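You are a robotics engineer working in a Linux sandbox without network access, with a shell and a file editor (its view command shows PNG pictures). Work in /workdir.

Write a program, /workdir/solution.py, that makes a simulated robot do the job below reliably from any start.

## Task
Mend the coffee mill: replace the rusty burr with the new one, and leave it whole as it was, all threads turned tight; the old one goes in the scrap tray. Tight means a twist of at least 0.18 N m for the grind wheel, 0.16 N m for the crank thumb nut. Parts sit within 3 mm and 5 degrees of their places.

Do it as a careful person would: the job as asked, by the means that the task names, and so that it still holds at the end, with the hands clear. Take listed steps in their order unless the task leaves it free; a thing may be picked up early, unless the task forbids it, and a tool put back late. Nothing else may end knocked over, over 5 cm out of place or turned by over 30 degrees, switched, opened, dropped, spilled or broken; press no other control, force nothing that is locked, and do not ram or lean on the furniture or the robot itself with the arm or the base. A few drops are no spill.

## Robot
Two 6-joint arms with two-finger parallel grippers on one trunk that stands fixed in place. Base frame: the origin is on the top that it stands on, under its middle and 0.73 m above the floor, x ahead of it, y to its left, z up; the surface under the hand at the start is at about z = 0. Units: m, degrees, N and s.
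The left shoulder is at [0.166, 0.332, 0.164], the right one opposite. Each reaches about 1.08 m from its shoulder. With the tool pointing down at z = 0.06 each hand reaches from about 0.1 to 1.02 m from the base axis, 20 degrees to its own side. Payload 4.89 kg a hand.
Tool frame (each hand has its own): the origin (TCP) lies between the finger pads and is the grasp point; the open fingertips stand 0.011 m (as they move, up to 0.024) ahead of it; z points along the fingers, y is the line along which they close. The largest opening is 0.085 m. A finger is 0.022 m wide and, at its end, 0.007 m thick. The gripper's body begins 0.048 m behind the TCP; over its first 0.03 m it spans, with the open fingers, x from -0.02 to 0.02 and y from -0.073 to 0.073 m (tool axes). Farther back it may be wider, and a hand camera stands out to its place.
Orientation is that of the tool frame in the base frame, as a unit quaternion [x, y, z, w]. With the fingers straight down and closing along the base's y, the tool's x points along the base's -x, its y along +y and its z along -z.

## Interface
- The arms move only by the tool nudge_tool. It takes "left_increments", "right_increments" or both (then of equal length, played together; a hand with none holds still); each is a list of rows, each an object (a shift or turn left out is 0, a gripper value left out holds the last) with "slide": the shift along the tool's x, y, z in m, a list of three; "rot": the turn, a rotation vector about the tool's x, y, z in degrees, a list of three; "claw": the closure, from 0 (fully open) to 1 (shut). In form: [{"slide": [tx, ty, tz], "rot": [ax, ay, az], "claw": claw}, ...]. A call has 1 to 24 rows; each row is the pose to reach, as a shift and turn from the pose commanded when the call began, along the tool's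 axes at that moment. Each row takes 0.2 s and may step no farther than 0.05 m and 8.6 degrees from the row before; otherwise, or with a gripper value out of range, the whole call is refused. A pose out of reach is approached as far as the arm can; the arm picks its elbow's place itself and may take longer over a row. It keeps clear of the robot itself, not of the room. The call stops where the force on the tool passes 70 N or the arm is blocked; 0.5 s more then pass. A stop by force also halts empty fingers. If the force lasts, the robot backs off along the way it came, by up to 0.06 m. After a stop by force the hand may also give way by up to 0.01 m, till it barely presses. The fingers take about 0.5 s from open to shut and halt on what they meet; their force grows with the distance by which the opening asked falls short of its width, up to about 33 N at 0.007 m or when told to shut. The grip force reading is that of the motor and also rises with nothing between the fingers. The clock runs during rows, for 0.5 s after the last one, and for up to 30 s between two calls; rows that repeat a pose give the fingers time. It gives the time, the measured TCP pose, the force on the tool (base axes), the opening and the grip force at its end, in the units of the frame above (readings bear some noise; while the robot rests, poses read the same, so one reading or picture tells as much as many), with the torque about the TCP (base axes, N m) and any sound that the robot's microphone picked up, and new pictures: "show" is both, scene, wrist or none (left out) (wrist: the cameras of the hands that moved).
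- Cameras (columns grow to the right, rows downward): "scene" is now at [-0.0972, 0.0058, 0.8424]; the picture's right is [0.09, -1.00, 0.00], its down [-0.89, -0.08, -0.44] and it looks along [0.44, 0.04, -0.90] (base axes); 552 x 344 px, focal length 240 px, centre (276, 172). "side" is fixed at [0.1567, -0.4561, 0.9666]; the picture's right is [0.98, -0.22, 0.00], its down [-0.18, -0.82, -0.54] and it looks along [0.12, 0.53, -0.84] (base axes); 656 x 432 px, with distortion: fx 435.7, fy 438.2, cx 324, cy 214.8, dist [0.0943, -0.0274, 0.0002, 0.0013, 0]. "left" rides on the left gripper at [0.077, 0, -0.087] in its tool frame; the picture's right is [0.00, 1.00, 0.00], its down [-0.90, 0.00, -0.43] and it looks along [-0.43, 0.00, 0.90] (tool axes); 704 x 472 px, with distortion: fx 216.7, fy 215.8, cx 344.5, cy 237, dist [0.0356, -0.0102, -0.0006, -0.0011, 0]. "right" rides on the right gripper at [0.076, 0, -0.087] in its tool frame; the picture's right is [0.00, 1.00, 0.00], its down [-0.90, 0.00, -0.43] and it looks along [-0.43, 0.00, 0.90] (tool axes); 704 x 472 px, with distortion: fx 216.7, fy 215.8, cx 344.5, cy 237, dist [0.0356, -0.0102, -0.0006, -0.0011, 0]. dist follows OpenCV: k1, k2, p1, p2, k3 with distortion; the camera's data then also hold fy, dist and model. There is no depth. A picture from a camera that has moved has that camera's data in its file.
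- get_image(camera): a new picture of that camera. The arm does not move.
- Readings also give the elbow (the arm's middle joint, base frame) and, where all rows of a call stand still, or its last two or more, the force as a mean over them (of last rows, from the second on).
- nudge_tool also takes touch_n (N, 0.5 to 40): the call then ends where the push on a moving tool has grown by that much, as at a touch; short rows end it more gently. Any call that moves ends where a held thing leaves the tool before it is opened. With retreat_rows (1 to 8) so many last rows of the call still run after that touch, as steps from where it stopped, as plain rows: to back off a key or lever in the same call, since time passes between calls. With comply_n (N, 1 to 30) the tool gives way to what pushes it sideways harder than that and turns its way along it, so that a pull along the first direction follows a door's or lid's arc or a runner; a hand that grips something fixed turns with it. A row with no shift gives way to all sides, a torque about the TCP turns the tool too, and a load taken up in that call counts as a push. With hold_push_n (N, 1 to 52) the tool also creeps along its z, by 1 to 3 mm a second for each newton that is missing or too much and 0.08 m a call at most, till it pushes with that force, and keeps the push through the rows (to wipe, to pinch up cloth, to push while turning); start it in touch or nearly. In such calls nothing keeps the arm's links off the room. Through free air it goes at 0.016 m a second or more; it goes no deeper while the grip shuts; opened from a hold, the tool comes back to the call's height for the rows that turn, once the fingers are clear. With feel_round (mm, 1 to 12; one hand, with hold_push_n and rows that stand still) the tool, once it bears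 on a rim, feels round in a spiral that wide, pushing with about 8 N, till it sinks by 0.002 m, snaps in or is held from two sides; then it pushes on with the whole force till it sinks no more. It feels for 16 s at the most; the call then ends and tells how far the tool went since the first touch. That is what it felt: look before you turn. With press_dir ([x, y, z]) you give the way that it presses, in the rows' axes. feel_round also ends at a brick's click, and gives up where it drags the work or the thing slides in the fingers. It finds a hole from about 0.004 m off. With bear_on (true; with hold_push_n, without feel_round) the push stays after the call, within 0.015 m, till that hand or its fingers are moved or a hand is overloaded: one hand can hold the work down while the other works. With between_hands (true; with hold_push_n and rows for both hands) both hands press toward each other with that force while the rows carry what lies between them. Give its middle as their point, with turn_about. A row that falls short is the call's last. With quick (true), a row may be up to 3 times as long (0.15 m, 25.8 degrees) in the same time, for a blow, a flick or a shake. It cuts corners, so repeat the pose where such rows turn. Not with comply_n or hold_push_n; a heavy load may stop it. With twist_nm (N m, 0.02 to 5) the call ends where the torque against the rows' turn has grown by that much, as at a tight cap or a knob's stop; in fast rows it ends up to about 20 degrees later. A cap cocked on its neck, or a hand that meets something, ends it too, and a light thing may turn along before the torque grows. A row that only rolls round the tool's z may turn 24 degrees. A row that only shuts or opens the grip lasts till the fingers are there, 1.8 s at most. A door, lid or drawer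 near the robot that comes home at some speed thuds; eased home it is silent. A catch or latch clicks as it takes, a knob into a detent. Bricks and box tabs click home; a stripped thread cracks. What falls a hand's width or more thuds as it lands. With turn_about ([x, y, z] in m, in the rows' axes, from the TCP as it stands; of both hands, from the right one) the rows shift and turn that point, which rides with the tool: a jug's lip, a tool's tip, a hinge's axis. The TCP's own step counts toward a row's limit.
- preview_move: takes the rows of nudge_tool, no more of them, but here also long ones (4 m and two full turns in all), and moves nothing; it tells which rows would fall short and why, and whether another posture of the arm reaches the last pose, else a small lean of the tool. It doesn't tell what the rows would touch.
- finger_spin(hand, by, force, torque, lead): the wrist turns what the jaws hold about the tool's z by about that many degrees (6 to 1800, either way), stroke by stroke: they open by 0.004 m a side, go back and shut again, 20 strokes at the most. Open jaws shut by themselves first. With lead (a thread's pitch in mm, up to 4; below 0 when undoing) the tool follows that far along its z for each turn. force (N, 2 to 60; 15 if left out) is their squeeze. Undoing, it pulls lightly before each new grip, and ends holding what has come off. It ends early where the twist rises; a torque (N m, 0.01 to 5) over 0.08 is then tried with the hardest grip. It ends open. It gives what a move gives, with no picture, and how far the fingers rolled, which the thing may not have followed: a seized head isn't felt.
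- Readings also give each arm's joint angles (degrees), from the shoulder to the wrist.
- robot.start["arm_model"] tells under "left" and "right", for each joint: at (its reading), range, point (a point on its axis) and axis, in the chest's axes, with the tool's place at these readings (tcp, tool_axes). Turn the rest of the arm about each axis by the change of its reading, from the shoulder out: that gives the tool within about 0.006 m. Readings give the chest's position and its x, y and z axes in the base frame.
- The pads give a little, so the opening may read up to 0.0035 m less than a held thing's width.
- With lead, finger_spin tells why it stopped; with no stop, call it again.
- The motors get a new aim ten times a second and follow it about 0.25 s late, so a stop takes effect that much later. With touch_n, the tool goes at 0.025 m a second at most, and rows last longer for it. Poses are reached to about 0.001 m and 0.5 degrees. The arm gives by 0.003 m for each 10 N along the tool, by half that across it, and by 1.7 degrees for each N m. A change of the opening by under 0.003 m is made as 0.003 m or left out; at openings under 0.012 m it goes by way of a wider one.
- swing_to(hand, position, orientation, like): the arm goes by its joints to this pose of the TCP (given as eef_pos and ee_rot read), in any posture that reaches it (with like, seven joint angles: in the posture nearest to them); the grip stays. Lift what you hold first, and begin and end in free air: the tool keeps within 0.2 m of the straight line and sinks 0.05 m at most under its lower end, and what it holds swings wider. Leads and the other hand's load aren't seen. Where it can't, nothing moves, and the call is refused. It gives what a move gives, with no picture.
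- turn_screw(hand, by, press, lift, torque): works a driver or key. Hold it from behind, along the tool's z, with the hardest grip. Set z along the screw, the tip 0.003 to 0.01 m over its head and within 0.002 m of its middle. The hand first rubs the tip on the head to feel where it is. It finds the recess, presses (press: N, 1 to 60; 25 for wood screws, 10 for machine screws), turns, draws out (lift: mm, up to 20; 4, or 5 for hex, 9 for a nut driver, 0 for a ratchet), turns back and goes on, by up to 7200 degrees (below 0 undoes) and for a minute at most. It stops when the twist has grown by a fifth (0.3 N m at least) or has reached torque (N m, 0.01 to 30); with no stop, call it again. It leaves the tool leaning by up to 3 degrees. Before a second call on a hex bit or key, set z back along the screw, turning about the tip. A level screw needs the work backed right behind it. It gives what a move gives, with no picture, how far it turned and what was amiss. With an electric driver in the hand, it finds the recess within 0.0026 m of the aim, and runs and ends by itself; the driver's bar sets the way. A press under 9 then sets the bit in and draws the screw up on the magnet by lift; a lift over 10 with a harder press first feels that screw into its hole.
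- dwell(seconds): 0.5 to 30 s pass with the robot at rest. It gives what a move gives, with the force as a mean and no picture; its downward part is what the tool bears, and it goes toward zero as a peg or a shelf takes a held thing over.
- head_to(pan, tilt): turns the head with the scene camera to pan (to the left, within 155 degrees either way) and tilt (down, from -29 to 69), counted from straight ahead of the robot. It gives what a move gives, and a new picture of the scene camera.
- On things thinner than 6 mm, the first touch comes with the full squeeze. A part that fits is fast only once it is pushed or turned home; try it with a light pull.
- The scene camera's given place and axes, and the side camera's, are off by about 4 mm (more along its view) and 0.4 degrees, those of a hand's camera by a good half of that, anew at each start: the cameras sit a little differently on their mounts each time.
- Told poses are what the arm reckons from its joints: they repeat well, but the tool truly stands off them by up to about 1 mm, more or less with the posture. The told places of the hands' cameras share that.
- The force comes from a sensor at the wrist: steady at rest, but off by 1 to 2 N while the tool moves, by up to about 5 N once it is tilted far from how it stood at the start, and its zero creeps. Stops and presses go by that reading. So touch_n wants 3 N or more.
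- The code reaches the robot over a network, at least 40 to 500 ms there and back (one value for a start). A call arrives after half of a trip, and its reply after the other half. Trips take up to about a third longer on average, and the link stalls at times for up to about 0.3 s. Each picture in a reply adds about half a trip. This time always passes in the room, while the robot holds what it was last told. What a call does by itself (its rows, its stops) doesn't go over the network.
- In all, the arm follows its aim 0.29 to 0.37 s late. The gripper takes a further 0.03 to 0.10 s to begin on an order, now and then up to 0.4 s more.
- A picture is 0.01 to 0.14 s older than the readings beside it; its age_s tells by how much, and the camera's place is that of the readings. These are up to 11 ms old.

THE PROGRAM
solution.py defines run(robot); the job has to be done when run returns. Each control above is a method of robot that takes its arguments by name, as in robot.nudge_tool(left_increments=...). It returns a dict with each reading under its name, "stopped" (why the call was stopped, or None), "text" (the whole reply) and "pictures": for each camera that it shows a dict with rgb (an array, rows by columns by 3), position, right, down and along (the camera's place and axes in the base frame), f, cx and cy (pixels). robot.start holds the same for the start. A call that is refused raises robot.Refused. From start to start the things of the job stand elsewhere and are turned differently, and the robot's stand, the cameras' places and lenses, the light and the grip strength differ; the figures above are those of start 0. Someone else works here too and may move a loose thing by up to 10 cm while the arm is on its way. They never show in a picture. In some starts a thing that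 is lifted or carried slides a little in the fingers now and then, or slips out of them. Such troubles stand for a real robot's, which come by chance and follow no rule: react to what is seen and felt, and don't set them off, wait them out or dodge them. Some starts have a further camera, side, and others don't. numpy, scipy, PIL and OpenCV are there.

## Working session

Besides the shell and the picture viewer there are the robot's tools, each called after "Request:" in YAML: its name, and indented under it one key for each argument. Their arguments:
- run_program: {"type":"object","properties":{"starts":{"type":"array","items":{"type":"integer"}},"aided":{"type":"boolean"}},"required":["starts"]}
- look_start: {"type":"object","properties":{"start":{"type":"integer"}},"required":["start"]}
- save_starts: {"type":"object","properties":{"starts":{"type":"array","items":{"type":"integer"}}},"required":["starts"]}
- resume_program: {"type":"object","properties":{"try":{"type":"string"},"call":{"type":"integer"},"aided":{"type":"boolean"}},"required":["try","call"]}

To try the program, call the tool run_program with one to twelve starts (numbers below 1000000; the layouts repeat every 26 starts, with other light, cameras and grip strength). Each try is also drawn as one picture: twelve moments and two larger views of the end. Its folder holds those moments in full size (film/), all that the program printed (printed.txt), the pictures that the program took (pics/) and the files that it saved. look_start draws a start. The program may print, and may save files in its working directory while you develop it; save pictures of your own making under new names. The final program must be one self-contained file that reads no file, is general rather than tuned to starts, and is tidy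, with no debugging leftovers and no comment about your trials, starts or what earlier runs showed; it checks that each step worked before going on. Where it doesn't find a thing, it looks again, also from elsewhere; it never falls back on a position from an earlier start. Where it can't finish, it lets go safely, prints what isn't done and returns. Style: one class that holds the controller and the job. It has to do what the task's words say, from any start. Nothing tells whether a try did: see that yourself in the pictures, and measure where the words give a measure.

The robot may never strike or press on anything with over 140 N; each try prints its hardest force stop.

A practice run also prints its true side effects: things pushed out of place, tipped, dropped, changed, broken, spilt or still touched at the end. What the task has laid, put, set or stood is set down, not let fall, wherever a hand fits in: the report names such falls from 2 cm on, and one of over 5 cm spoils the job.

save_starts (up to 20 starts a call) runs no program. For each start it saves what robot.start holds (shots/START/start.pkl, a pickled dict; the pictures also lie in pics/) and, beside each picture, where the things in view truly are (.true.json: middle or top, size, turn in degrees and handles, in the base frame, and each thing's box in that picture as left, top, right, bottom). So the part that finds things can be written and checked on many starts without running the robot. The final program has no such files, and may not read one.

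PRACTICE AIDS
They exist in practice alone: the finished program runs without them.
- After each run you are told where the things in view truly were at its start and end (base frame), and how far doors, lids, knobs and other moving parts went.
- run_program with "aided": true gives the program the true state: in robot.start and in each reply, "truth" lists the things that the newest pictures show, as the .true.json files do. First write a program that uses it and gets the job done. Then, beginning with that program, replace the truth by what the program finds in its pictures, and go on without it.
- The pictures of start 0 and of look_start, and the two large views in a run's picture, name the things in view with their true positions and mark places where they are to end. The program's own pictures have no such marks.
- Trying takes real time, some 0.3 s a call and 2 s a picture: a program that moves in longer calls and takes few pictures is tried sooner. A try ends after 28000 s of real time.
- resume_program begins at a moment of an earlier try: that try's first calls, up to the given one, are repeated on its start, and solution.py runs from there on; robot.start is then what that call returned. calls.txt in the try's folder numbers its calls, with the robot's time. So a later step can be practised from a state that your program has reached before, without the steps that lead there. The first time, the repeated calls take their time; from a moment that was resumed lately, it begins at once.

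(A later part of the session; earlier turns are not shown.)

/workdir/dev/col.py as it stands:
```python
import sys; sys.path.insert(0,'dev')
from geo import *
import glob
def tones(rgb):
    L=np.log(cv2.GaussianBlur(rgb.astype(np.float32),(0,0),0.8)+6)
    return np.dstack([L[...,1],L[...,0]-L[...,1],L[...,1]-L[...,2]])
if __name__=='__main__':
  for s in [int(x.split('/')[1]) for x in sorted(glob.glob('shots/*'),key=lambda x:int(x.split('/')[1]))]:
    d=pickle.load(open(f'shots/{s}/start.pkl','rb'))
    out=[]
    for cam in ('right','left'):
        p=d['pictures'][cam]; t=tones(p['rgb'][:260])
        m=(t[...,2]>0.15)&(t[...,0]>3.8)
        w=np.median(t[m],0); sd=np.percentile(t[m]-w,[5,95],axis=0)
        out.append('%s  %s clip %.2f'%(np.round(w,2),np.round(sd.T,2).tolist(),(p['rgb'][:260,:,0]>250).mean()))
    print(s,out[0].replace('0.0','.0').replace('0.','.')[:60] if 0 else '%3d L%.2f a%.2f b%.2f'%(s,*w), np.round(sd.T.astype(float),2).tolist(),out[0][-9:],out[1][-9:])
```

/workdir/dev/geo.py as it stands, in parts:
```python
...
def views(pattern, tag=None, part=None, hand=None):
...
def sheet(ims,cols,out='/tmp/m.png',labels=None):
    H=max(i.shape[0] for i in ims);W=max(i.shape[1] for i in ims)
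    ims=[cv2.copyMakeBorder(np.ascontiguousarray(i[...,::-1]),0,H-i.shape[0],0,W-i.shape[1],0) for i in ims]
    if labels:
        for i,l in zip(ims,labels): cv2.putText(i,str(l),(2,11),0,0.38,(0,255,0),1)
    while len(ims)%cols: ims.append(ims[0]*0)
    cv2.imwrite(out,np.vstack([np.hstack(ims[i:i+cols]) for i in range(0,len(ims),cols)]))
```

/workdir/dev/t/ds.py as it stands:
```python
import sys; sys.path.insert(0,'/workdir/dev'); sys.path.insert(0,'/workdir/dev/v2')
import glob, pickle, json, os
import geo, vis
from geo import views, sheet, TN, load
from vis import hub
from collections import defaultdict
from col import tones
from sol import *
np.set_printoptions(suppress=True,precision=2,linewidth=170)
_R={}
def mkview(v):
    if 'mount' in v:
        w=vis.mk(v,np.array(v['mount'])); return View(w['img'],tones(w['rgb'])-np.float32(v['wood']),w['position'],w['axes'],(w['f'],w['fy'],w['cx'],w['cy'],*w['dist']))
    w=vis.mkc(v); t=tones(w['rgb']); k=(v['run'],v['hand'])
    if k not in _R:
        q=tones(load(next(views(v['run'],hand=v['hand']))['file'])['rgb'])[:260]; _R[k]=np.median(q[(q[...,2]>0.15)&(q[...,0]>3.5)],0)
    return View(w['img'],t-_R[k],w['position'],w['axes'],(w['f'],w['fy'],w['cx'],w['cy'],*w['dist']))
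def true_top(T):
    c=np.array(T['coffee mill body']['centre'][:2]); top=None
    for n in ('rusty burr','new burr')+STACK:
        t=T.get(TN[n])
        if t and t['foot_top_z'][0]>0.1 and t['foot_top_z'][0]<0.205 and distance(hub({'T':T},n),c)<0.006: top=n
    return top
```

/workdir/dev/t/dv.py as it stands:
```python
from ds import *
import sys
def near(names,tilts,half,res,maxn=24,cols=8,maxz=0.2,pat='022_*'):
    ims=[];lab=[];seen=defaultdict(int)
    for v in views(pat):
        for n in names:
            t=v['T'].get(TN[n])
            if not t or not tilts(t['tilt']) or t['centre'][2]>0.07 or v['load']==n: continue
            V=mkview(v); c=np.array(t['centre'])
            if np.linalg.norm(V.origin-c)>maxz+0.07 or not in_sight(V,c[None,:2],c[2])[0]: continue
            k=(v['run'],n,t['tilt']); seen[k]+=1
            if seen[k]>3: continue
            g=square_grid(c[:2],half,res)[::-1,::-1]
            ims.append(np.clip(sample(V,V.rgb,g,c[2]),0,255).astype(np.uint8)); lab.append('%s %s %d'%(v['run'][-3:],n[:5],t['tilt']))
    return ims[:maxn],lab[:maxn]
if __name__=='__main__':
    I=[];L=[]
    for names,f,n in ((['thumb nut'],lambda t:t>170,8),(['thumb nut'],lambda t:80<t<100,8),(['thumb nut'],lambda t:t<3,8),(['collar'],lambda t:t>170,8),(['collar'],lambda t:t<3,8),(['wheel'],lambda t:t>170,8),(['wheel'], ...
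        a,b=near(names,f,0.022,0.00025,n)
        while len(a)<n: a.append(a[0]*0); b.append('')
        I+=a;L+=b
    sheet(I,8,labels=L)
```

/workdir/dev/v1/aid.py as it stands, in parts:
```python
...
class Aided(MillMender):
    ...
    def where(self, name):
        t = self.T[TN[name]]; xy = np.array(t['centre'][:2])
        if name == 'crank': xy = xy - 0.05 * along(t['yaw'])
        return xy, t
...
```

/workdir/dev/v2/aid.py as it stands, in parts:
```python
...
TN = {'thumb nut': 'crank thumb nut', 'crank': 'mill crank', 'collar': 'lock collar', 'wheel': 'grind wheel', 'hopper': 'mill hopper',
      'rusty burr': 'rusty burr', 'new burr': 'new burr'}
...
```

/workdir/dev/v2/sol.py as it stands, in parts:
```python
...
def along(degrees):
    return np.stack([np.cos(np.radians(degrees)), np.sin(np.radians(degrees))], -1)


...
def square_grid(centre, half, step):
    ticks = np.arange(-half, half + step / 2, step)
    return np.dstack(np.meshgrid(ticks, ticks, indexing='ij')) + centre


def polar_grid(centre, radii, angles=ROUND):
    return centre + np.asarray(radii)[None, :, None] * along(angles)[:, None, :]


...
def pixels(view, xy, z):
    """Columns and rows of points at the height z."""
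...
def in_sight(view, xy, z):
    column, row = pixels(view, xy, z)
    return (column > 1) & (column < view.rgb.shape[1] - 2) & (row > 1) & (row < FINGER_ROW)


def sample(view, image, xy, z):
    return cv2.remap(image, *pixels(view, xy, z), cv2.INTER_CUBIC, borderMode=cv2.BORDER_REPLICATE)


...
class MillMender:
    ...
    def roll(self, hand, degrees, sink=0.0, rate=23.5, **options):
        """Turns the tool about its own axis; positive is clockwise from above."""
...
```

View /tmp/m.png

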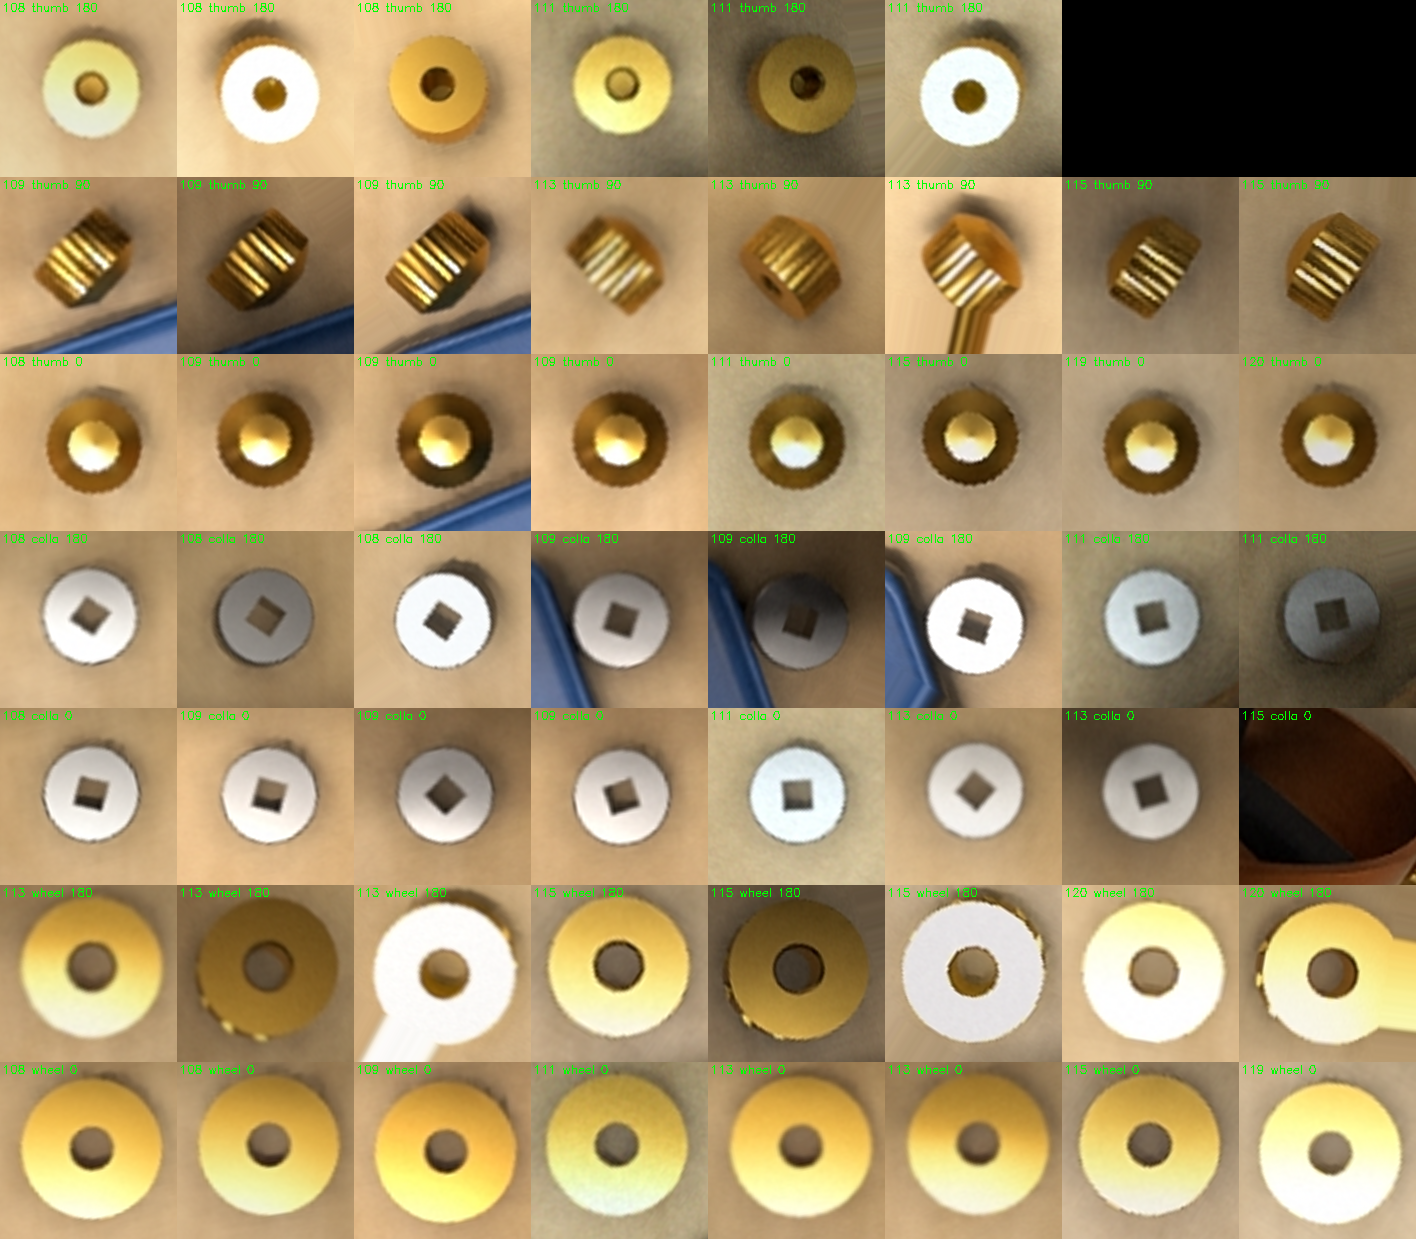

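```bash
cd /workdir/dev/t && cat > dv2.py <<'EOF'
from dv import *
I=[];L=[]
for names,f,n,half in ((['rusty burr'],lambda t:t>100,8,0.033),(['new burr'],lambda t:t>100,16,0.033),(['collar','wheel'],lambda t:10<t<100,8,0.033),(['hopper'],lambda t:t>10,16,0.08),(['crank'],lambda t:t>100,8,0.08)):
    a,b=near(names,f,half,half/88,n)
    while len(a)<n: a.append(a[0]*0); b.append('')
    I+=a;L+=b
sheet(I,8,labels=L)
EOF
python dv2.py
```

```text
(no output)
```

View /tmp/m.png

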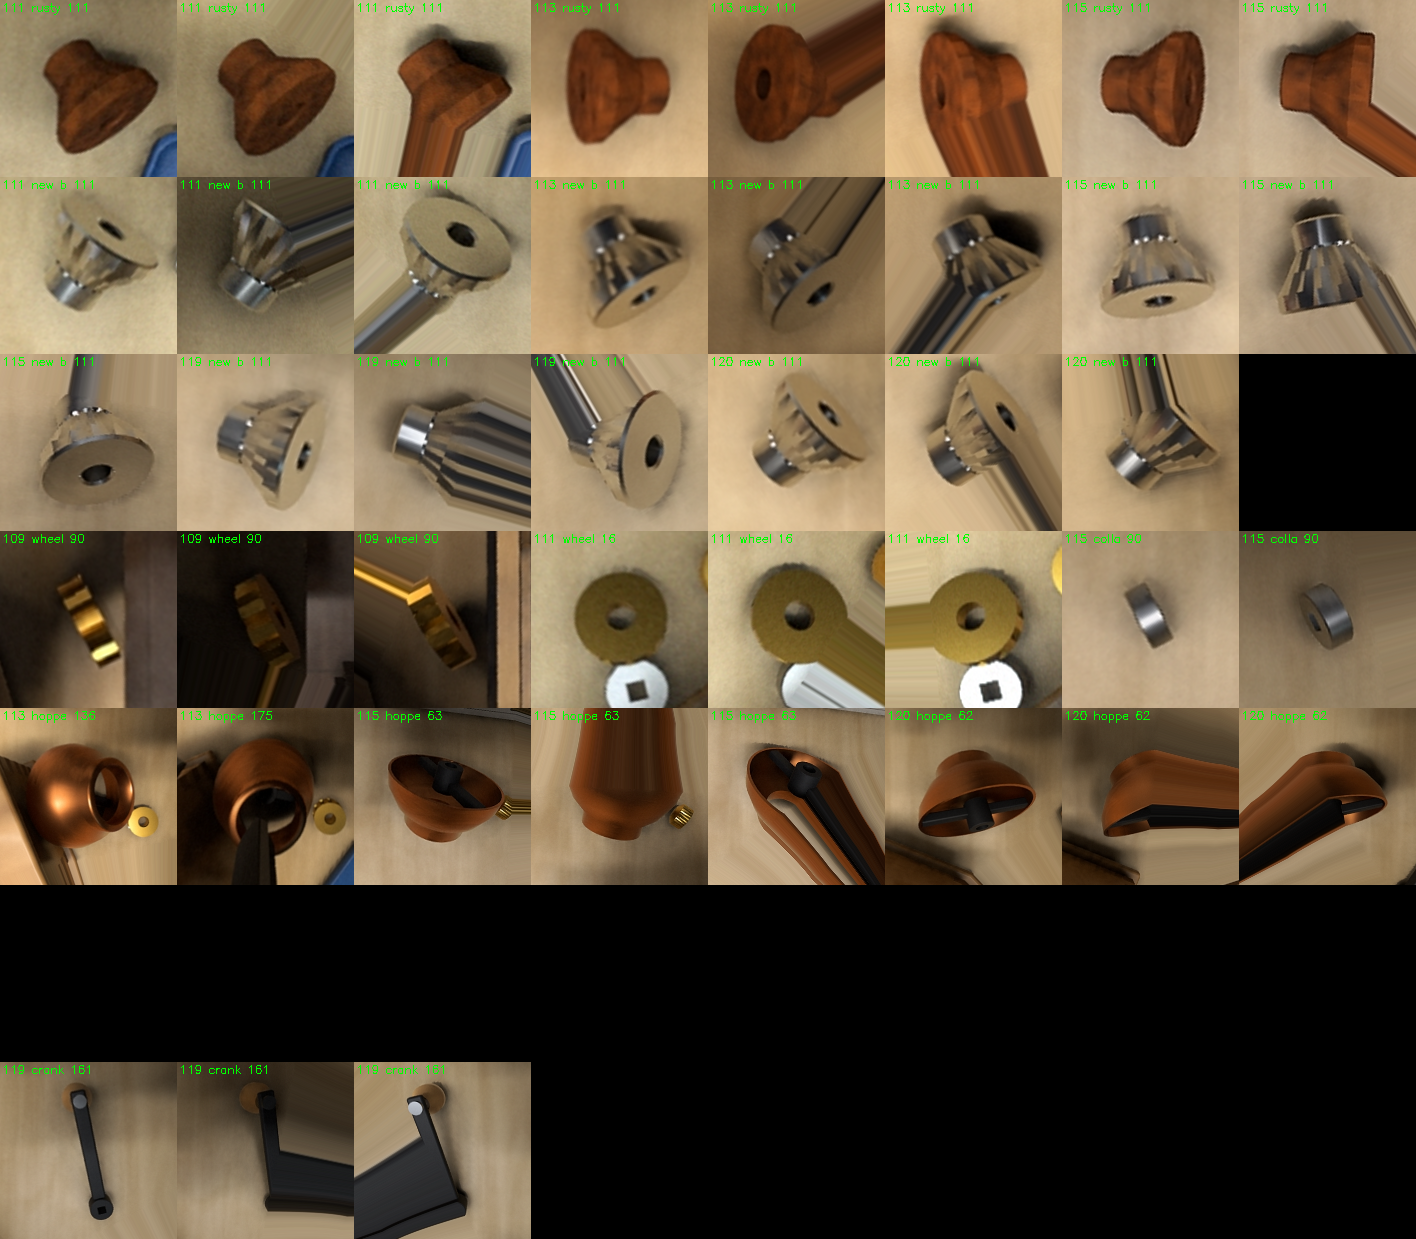

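```bash
mkdir -p /workdir/dev/v3 && cd /workdir/dev/t && cat > fit.py <<'EOF'
from ds import *
from scipy.optimize import minimize
from scipy.ndimage import map_coordinates

BURR = [((0, 0, 0), 2, [(5.5, 0), (21, 0), (21, 4), (16, 13), (11, 22), (10.4, 22.5), (10.4, 31), (5.5, 31)])]
SOLIDS = {
    'thumb nut': [((0, 0, 0), 2, [(4, 0), (11.8, 0), (11.8, 6), (11.8, 12), (6.3, 16), (0.1, 17)])],
    'collar': [((0, 0, 0), 2, [(4.4, 0), (11.4, 0), (11.4, 4.5), (11.4, 9), (4.4, 9)])],
    'wheel': [((0, 0, 0), 2, [(6.3, 0), (17, 0), (17, 4.5), (17, 9), (5.4, 9)])],
    'hopper': [((0, 0, 0), 2, [(23, 0), (27, 0), (27, 11), (36, 20), (44, 33), (48, 45), (49.3, 53), (47, 53)]),
               ((0, 0, 0), 2, [(11, 60), (5, 60)])],
    'crank': [((0, 0, 0), 2, [(4.4, 0), (10.5, 0), (10.5, 12), (4.4, 12)]),
              ((0, 0, 6.5), 0, [(3.8, x) for x in range(12, 90, 11)]),
              ((95, 0, 0), 2, [(5, 10), (7.5, 18), (13, 30), (12, 38), (6, 45)])],
    'rusty burr': BURR, 'new burr': BURR}
RESTS = {'thumb nut': [(0, 0), (0, 90), (0, 180)], 'collar': [(0, 0), (0, 90)], 'wheel': [(0, 0), (0, 90), (0, 180)],
         'hopper': [(0, 0), (0, 62), (0, 175)], 'crank': [(0, 0), (75, 0), (-75, 0), (0, 161)],
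         'rusty burr': [(0, 0), (0, 111)], 'new burr': [(0, 0), (0, 111)]}


def attitude(pose):
    return Rotation.from_euler('ZXY', pose[3:], degrees=True).as_matrix()


def mesh(solids):
    """Ends, face normals and sharpness of the edges of solids of revolution."""
    edges = []
    for origin, axis, profile in solids:
        profile = np.array(profile, float)
        slope = np.diff(profile, axis=0) @ [-1j, 1]
        slope = np.c_[slope.real, slope.imag] / abs(slope)[:, None]
        def ring(radius, height, shift):
            return np.roll(np.c_[radius * along(np.arange(shift, shift + 360, 10.0)), np.full(36, height)], axis + 1, 1)
        for i, vertex in enumerate(profile):
            below, above = slope[max(i - 1, 0)], slope[min(i, len(slope) - 1)]
            start = origin + ring(*vertex, 0)
            sharp = below @ above < 0.85 or (abs(below[1]) > 0.99 and i in (0, len(slope)))
            edges.append([start, origin + ring(*vertex, 10), ring(*below, 5), ring(*above, 5), np.full((36, 3), sharp)])
            if i < len(slope):
                edges.append([start, origin + ring(*profile[i + 1], 0), ring(*above, -5), ring(*above, 5), np.zeros((36, 3))])
    edges = np.concatenate(edges, 1)
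    return edges[:2] / 1000, edges[2:4], edges[4, :, 0] > 0


MESH = {n: mesh(s) for n, s in SOLIDS.items()}


def edge_map(view, centre, half, z, step):
    grid = square_grid(centre, half, step)
    patch = cv2.GaussianBlur(sample(view, view.tones, grid, z), (0, 0), 0.7) * [1, 2, 1.5]
    gx, gy = np.gradient(patch, axis=(0, 1))
    edges = ((gx + 1j * gy) ** 2).sum(2) / ((gx ** 2 + gy ** 2).sum(2) + K ** 2)
    return grid, edges * in_sight(view, grid, z)
K=0.05

def contour(eye, name, pose, z):
    ends, normals, sharp = MESH[name]
    axes = attitude(pose)
    facing = (normals * ((eye - pose[:3]) @ axes - ends.mean(0))).sum(-1) > 0
    rays = pose[:3] + ends[:, np.where(sharp, facing.any(0), facing[0] != facing[1])] @ axes.T - eye
    cast = eye[:2] + rays[..., :2] * (z - eye[2]) / rays[..., 2:]
    way = (cast[1] - cast[0]) @ [1, 1j] + 1e-9
    return cast.mean(0), -way.conj() ** 2 / abs(way) / abs(way).sum()


def resting(name, centre, floor, angles):
    """The pose with these angles whose middle is over the centre and whose lowest point is on the floor."""
    points = MESH[name][0][0] @ attitude(np.r_[0, 0, 0, angles]).T
    return np.r_[centre - (points.min(0) + points.max(0))[:2] / 2, floor - points[:, 2].min(), angles]


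def size_of(name):
    return np.ptp(MESH[name][0][0], axis=0).max() / 2


def search(views, name, centre, half, floor):
    size = size_of(name); step = min(size / 12, 0.002); z = floor + min(size, 0.012 if name == 'crank' else 1) * 0.7
    reach = math.ceil(1.7 * size / step)
    maps = [edge_map(view, centre, half + reach * step, z, step) for view in views]
    grid = maps[0][0][reach:-reach, reach:-reach]
    found = []
    for rest in RESTS[name]:
        best = (-1, None)
        for yaw in np.arange(0, 360, 100 * step / size) if name == 'crank' or rest[1] % 180 else [0]:
            pose = resting(name, centre, floor, (yaw, *rest))
            score = 0
            for view, (_, edges) in zip(views, maps):
                places, weights = contour(view.origin, name, pose, z)
                cells = np.clip(np.rint((places - centre) / step).astype(int) + reach, 0, 2 * reach)
                kernel = np.zeros((2 * reach + 1,) * 2, complex)
                np.add.at(kernel, tuple(cells.T), weights.conj())
                score = score + cv2.matchTemplate(*(np.dstack([a.real, a.imag]).astype(np.float32) for a in (edges, kernel)), cv2.TM_CCORR) / len(views)
            if score.max() > best[0]:
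                best = score.max(), pose + np.r_[grid.reshape(-1, 2)[score.argmax()] - centre, 0, 0, 0, 0]
        found.append(best)
    return found


def middle(name, pose):
    points = MESH[name][0][0]
    return pose[:3] + attitude(pose) @ (points.min(0) + points.max(0)) / 2


def polish(views, name, pose):
    size = size_of(name); step = min(size / 16, 0.001); mid = middle(name, pose)
    maps = [edge_map(view, mid[:2], 2 * size, mid[2], step) for view in views]
    def posed(x):
        p = pose + np.r_[x[:3] * 0.002, x[3:] * 0.12 / size]
        return p + np.r_[mid + x[:3] * 0.002 - middle(name, p), 0, 0, 0]
    def score(x):
        total = 0
        for view, (grid, edges) in zip(views, maps):
            places, weights = contour(view.origin, name, posed(x), mid[2])
            total += (map_coordinates(edges, ((places - grid[0, 0]) / step).T, order=1) * weights).real.sum()
        return total / len(views)
    fit = minimize(lambda x: 0.002 * x[2:] @ x[2:] - 0.002 * x[3] ** 2 - score(x), np.zeros(6), method='Nelder-Mead',
                   options={'initial_simplex': np.r_[np.zeros((1, 6)), np.eye(6)], 'xatol': 0.03, 'fatol': 0.001})
    return -fit.fun, posed(fit.x)


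def draw(V, name, pose, half, n=200):
    c = middle(name, pose); res = 2 * half / n
    g = square_grid(c[:2], half, res)
    im = np.clip(sample(V, V.rgb, g, c[2]), 0, 255).astype(np.uint8).copy()
    for p in contour(V.origin, name, pose, c[2])[0]:
        q = (p - g[0, 0]) / res; cv2.circle(im, (int(round(q[1])), int(round(q[0]))), 1, (0, 255, 255), -1)
    return im


def groups(pat, maxd=0.26):
    """Close views of one part in one pose."""
    G = defaultdict(list)
    for v in views(pat):
        for n in SOLIDS:
            t = v['T'].get(TN[n])
            if not t or t['centre'][2] > 0.07 or v.get('load') == n or v['part'] != n or v['tag'] in ('gripped', 'setdown', 'hover') or v['pos'][2] > 0.2: continue
            G[(v['run'], n, tuple(t['centre']), t['tilt'])].append(v)
    for k, vs in G.items():
        c = np.array(k[2]); Vs = [mkview(v) for v in vs]
        ok = [V for V in Vs if np.linalg.norm(V.origin - c) < maxd and in_sight(V, polar_grid(c[:2], [size_of(k[1])], np.arange(0, 360, 30.)), c[2]).mean() > 0.7]
        if ok: yield k, ok, vs[0]['T'][TN[k[1]]]


if __name__ == '__main__':
    import time
    ims = []; lab = []
    for k, Vs, t in groups('022_*'):
        if k[3] < 5: continue
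        n = k[1]; c = np.array(k[2]); t0 = time.time()
        r = search(Vs[:2], n, c[:2] + 0.004, 0.02, 0.0)
        r2 = [polish(Vs[:2], n, p) for _, p in r]
        s, p = max(r2, key=lambda a: a[0])
        print(k[0][-3:], n, k[3], len(Vs), np.round([a for a, _ in r], 2), np.round([a for a, _ in r2], 2), 'tilt %.0f' % math.degrees(math.acos(attitude(p)[2, 2])), 'err', ((middle(n, p) - c) * 1000).round(1), '%.1fs' % (time.time() - t0))
        ims.append(draw(Vs[0], n, p, 1.5 * size_of(n), 176)); lab.append('%s %s' % (k[0][-3:], k[3]))
    sheet(ims, 8, labels=lab)
EOF
python fit.py
```

```text
108 thumb nut 180 3 [0.87 0.47 0.88] [0.88 0.6  0.9 ] tilt 171 err [-1.1 -1.2 -3.1] 0.3s
108 crank 75 1 [0.45 0.7  0.42 0.43] [0.41 0.75 0.37 0.31] tilt 75 err [ 2.4 -0.6  3.8] 1.1s
108 collar 180 3 [0.87 0.3 ] [0.87 0.72] tilt 8 err [ 1.  -0.7 -3.7] 0.2s
109 thumb nut 90 3 [0.62 0.71 0.48] [0.65 0.72 0.5 ] tilt 92 err [ 0.1  0.1 -0.1] 0.2s
109 crank 75 1 [0.49 0.73 0.42 0.47] [0.47 0.76 0.41 0.39] tilt 75 err [ 2.  -0.9  4.2] 1.1s
109 collar 180 3 [0.84 0.41] [0.84 0.44] tilt 8 err [-0.3 -0.6 -0.6] 0.2s
109 wheel 90 3 [0.27 0.54 0.27] [0.32 0.62 0.31] tilt 92 err [-0.  -1.  -0.7] 0.2s
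111 thumb nut 180 3 [0.92 0.5  0.89] [0.91 0.48 0.9 ] tilt 8 err [ 0.7 -0.8  0.7] 0.2s
111 crank 75 1 [0.48 0.43 0.7  0.45] [0.45 0.36 0.74 0.34] tilt 77 err [1.9 0.7 5.1] 1.0s
111 collar 180 3 [0.84 0.31] [0.82 0.29] tilt 10 err [ 1.1 -0.6 -1. ] 0.2s
111 wheel 16 3 [0.88 0.34 0.88] [0.87 0.39 0.87] tilt 5 err [ 1.  -1.1 -5. ] 0.3s
111 rusty burr 111 2 [0.31 0.63] [0.27 0.69] tilt 108 err [ 0.8  0.4 -1.2] 0.2s
111 new burr 111 2 [0.2  0.36] [0.2  0.42] tilt 111 err [ 1.8 -0.1 -1.1] 0.2s
113 thumb nut 90 3 [0.66 0.68 0.49] [0.68 0.74 0.55] tilt 89 err [ 1.5 -0.3 -2.6] 0.3s
113 crank 75 1 [0.49 0.74 0.42 0.45] [0.46 0.76 0.37 0.31] tilt 79 err [ 0.  -0.1  4.1] 1.0s
113 collar 180 3 [0.9  0.32] [0.88 0.31] tilt 5 err [ 1.1 -0.  -1.2] 0.2s
113 wheel 180 3 [0.9  0.33 0.9 ] [0.89 0.38 0.88] tilt 2 err [ 1.1 -0.5 -2.2] 0.2s
113 hopper 136 1 [0.53 0.42 0.45] [0.49 0.34 0.43] tilt 1 err [  1.2   8.6 -21.5] 0.4s
113 rusty burr 111 2 [0.3 0.6] [0.28 0.63] tilt 107 err [ 1.3 -0.9 -0.4] 0.2s
113 new burr 111 1 [0.38 0.44] [0.41 0.35] tilt 3 err [ 5.7 -8.5 -1.4] 0.1s
115 thumb nut 90 3 [0.65 0.65 0.49] [0.68 0.69 0.52] tilt 91 err [ 0.5  0.6 -0.7] 0.2s
115 crank 75 1 [0.47 0.41 0.7  0.47] [0.46 0.4  0.74 0.43] tilt 79 err [1.9 0.  5.9] 1.0s
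115 collar 90 3 [0.33 0.68] [0.33 0.71] tilt 91 err [ 1.4  0.9 -0.1] 0.2s
115 wheel 180 3 [0.92 0.38 0.92] [0.91 0.41 0.92] tilt 176 err [ 1.1  0.2 -1. ] 0.2s
115 hopper 63 1 [0.45 0.68 0.32] [0.43 0.65 0.27] tilt 66 err [ 0.   1.4 -0.2] 0.4s
115 rusty burr 111 3 [0.31 0.63] [0.29 0.67] tilt 108 err [ 1.   0.7 -0.5] 0.2s
115 new burr 111 3 [0.29 0.43] [0.27 0.5 ] tilt 110 err [ 1.   0.1 -0.3] 0.2s
119 thumb nut 90 3 [0.68 0.65 0.49] [0.71 0.67 0.54] tilt 13 err [-1.8  0.  -3.9] 0.3s
119 crank 161 1 [0.63 0.49 0.51 0.69] [0.58 0.32 0.4  0.67] tilt 163 err [-6.4 -2.1 26.4] 1.0s
119 collar 90 3 [0.43 0.67] [0.39 0.71] tilt 92 err [-0.9  0.3 -1.1] 0.2s
119 wheel 23 3 [0.78 0.36 0.77] [0.77 0.44 0.77] tilt 176 err [ 0.8 -0.1 -6.5] 0.3s
119 rusty burr 111 1 [0.37 0.67] [0.32 0.69] tilt 112 err [ 0.9 -0.1 -1.2] 0.1s
119 new burr 111 1 [0.25 0.45] [0.22 0.48] tilt 109 err [ 2.3 -1.1  1.2] 0.1s
120 thumb nut 90 3 [0.67 0.66 0.5 ] [0.67 0.69 0.51] tilt 92 err [ 0.7 -0.9 -1.4] 0.3s
120 crank 75 1 [0.51 0.43 0.73 0.48] [0.47 0.42 0.74 0.28] tilt 77 err [-0.3 -0.1  5.3] 1.0s
120 collar 180 3 [0.89 0.34] [0.87 0.32] tilt 8 err [ 0.7 -0.1 -1.4] 0.2s
120 wheel 180 3 [0.85 0.41 0.86] [0.84 0.41 0.85] tilt 178 err [ 0.3 -0.8 -0.9] 0.2s
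120 hopper 62 1 [0.4  0.75 0.32] [0.31 0.75 0.27] tilt 64 err [ 0.7  1.7 -1.3] 0.4s
120 rusty burr 130 1 [0.42 0.56] [0.37 0.56] tilt 115 err [-0.   0.  -0.2] 0.1s
120 new burr 111 2 [0.21 0.39] [0.22 0.52] tilt 109 err [ 1.1 -1.  -1.3] 0.2s
```

View /tmp/m.png

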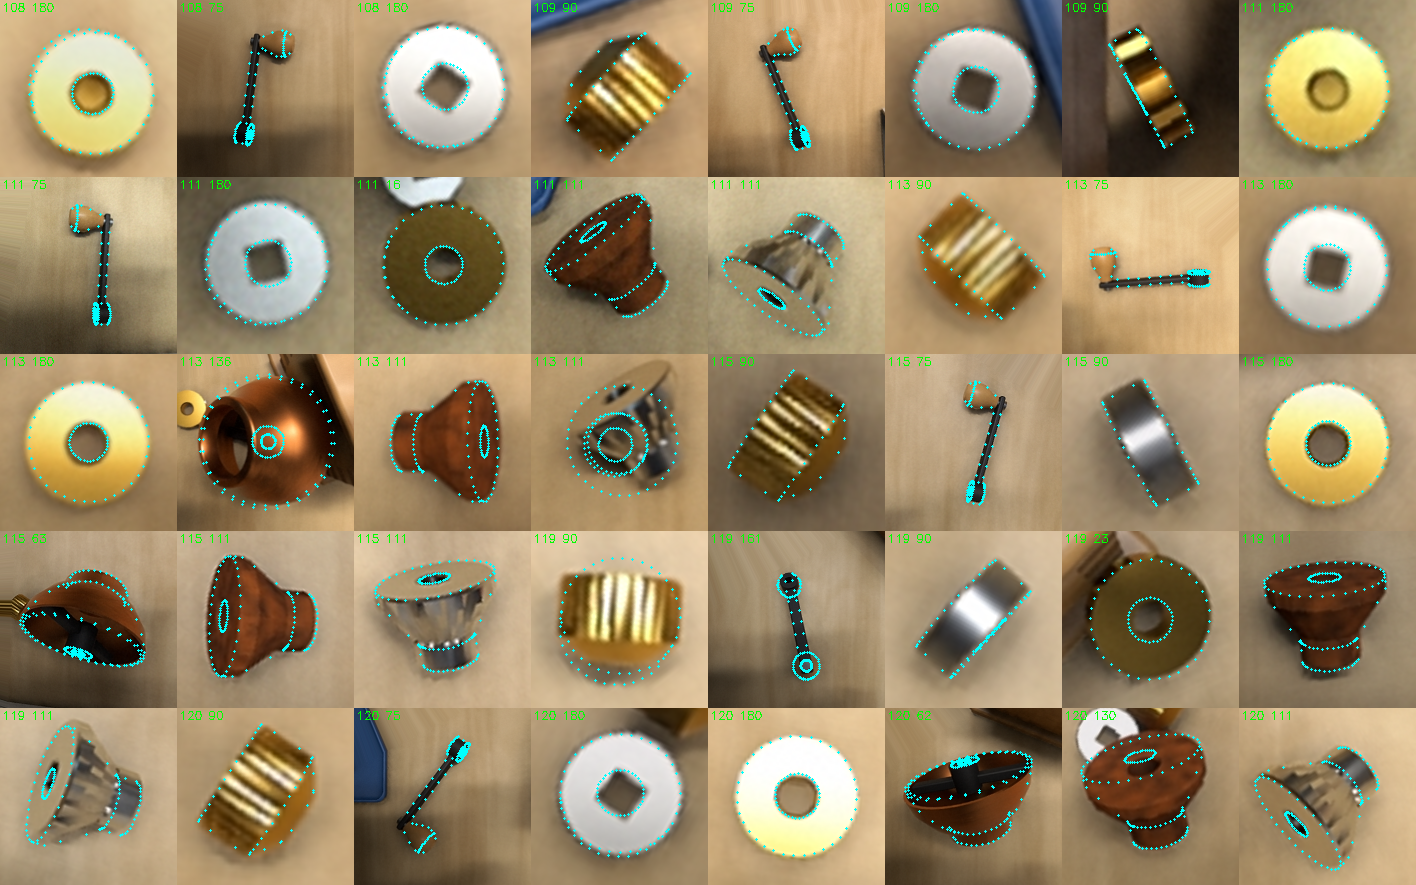

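```bash
cd /workdir/dev/t && cat > zoom.py <<'EOF'
from fit import *
ims=[];lab=[]
want={('thumb nut',90):3,('new burr',111):2,('rusty burr',111):2,('hopper',62):1,('hopper',63):1,('crank',75):1}
for k,Vs,t in groups('022_*'):
    key=(k[1],k[3])
    if want.get(key,0)<=0 or k[0][-3:] in ('109',): continue
    n=k[1]; c=np.array(k[2])
    r=search(Vs[:2],n,c[:2],0.02,0.0)
    if len(Vs)<2 and 'burr' in n: continue
    want[key]-=1
    s,p=max([polish(Vs[:2],n,q) for _,q in (r[1:3] if n=='crank' else r[1:2])],key=lambda a:a[0])
    V=Vs[0]; A=attitude(p); res=size_of(n)*2.6/340
    # picture in the part's own axial plane, through its axis, as square to the view as can be
    a=A[:,2]; u=A[:,0] if n=='crank' else np.cross(a,V.origin-p[:3]); u/=np.linalg.norm(u)
    o=middle(n,p); oz=(o-p[:3])@a; ox=(o-p[:3])@u
    ii,jj=np.meshgrid(np.arange(340)-170,np.arange(340)-170,indexing='ij')
    P=o+(-ii*res)[...,None]*a+(jj*res)[...,None]*u
    im=np.clip(cv2.remap(V.rgb,*pixels(V,P[...,:2],P[...,2]),cv2.INTER_CUBIC),0,255).astype(np.uint8).copy()
    for org,ax,prof in SOLIDS[n]:
        if ax!=2: continue
        for r_,z in prof:
            for sg in (-1,1): cv2.circle(im,(int(170+((org[0]+sg*r_)/1000-ox)/res),int(170-(z/1000-oz)/res)),2,(0,255,255),-1)
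    ims.append(im); lab.append('%s %.2f mm/px'%(n,res*1000))
sheet(ims,4,labels=lab)
EOF
python zoom.py
```

```text
(no output)
```

View /tmp/m.png

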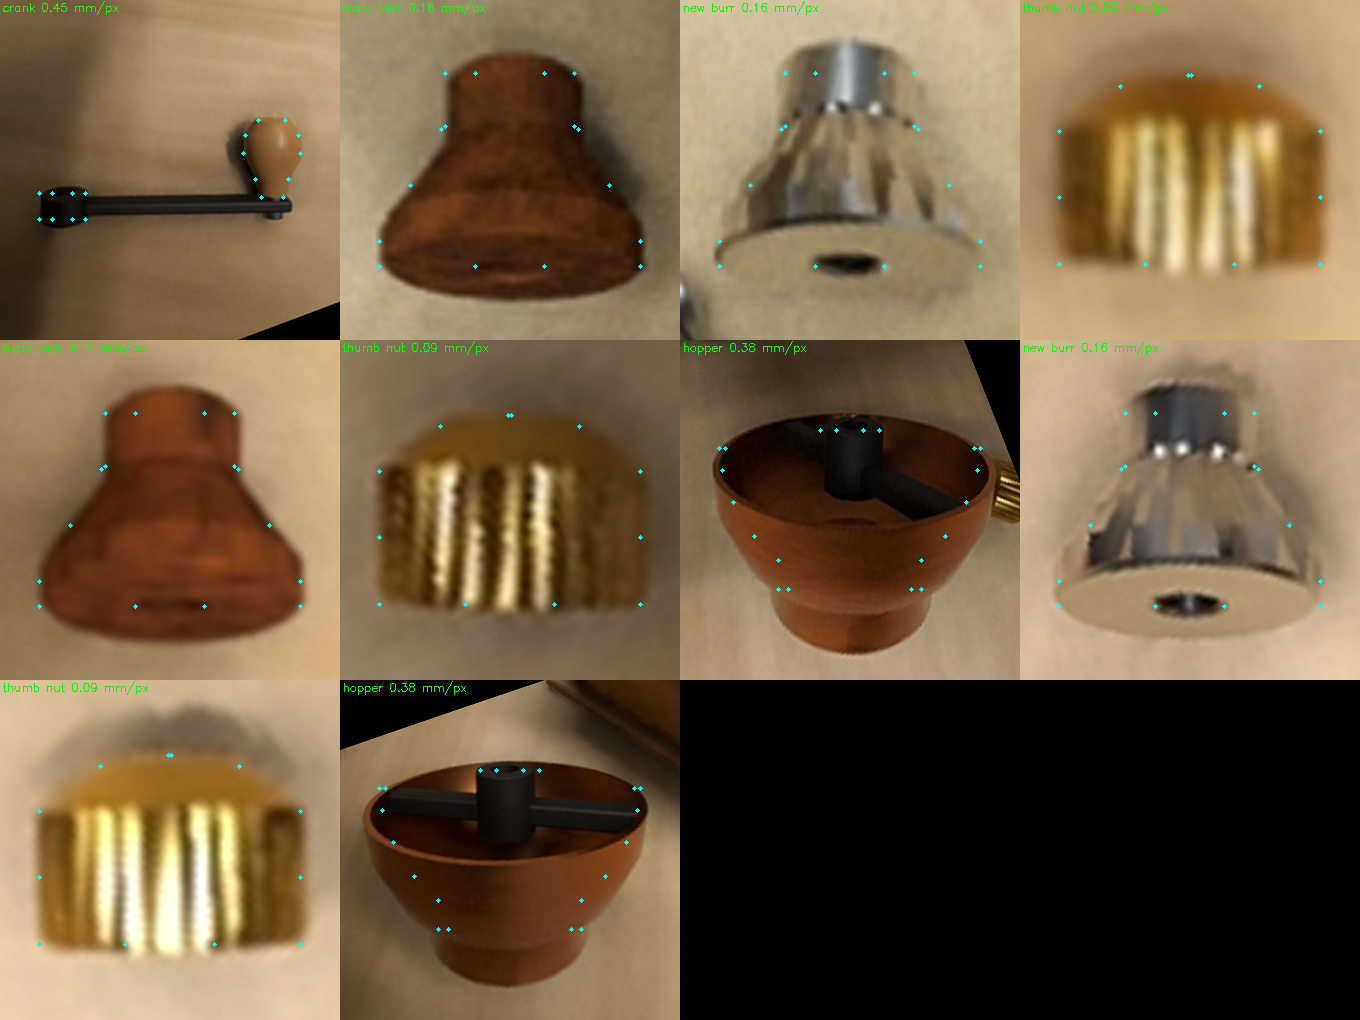

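```bash
cd /workdir/dev/t && cat > prof.py <<'EOF'
import fit
from fit import *
import copy
data=defaultdict(list)
for k,Vs,t in groups('022_*'):
    n=k[1]
    if k[3] not in (90,111,62,63,75) or n in('collar',) : continue
    if n=='new burr' and len(Vs)<2: continue
    c=np.array(k[2]); r=search(Vs[:3],n,c[:2],0.02,0.0)
    p=max(r[1:3] if n=='crank' else r[1:2],key=lambda a:a[0])[1]
    data['rusty burr' if 'burr' in n else n].append([Vs[:3],p])
START={'thumb nut':[((0,0,0),2,[(4,0),(12,0),(12,6),(12,12),(6.3,16),(0.1,17)])],
'rusty burr':[((0,0,0),2,[(5.5,0),(21,0),(21,2),(17,11),(10.4,22),(10.4,31),(5.5,31)])],
'hopper':[((0,0,0),2,[(24,0),(29,0),(29,12),(38,23),(45,36),(48.5,47),(49.5,53),(47,53)]),((0,0,0),2,[(11,60),(5,60)])],
'crank':[((0,0,0),2,[(4.4,0),(10.5,0),(10.5,12),(4.4,12)]),((0,0,6.5),0,[(3.8,x) for x in range(12,101,11)]),((95,0,0),2,[(5.5,10),(9,20),(13,30),(12.5,37),(8,43),(0.1,45)])]}
for n in START:
    S=START[n]; fit.MESH[n]=mesh(S); D=data[n]
    def prep():
        out=[]
        for d in D:
            Vs,p=d; size=size_of(n); step=min(size/16,0.001); mid=middle(n,p)
            out.append((mid,step,[edge_map(V,mid[:2],2*size,mid[2],step) for V in Vs]))
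        return out
    def sc(d,m,p):
        mid,step,maps=m; t=0
        for V,(g,e) in zip(d[0],maps):
            pl,w=contour(V.origin,n,p,mid[2]); t+=(map_coordinates(e,((pl-g[0,0])/step).T,order=1)*w).real.sum()
        return t/len(maps)
    M=prep()
    for it in range(3):
        for d,m in zip(D,M):
            p0=d[1]; f=lambda x: resting(n,m[0][:2]+x[:2]*0.001,0,p0[3:]+[x[2]*3,0,0])
            r=minimize(lambda x:-sc(d,m,f(x)),np.zeros(3),method='Nelder-Mead',options={'initial_simplex':np.r_[np.zeros((1,3)),np.eye(3)],'xatol':0.05,'fatol':0.001}); d[1]=f(r.x)
        tot=lambda: np.mean([sc(d,m,d[1]) for d,m in zip(D,M)])
        best=tot()
        for si,(o,ax,pr) in enumerate(S):
            if ax!=2: continue
            for i in range(len(pr)):
                for j in (0,1):
                    if j==1 and pr[i][1] in (0,17,31,60,45): continue
                    for dl in (0.5,-0.5):
                        old=pr[i]; v=list(old); v[j]+=dl
                        if v[0]<0.1: continue
                        pr[i]=tuple(v); fit.MESH[n]=mesh(S); s=tot()
                        if s>best+0.001: best=s; break
                        pr[i]=old; fit.MESH[n]=mesh(S)
    print(n,len(D),round(best,3),[s[2] for s in S if s[1]==2])
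EOF
python prof.py
```

```text
thumb nut 5 0.722 [[(2.5, 0), (11.0, 0), (11.5, 6), (11.0, 13.0), (6.3, 16.5), (0.1, 17)]]
rusty burr 7 0.601 [[(5.5, 0), (21, 0), (21, 2), (17, 11), (10.4, 22), (9.9, 31), (5.5, 31)]]
hopper 2 0.839 [[(24, 0), (27.5, 0), (29.5, 11.5), (38, 23), (45, 36), (48.0, 47), (49.0, 53), (48.5, 53)], [(10.0, 60), (3.5, 60)]]
crank 6 0.639 [[(4.4, 0), (9.0, 0), (9.0, 11.5), (4.4, 12.5)], [(6.0, 10), (9, 20), (13, 30), (12.0, 38.0), (7.5, 44.5), (0.1, 45)]]
```

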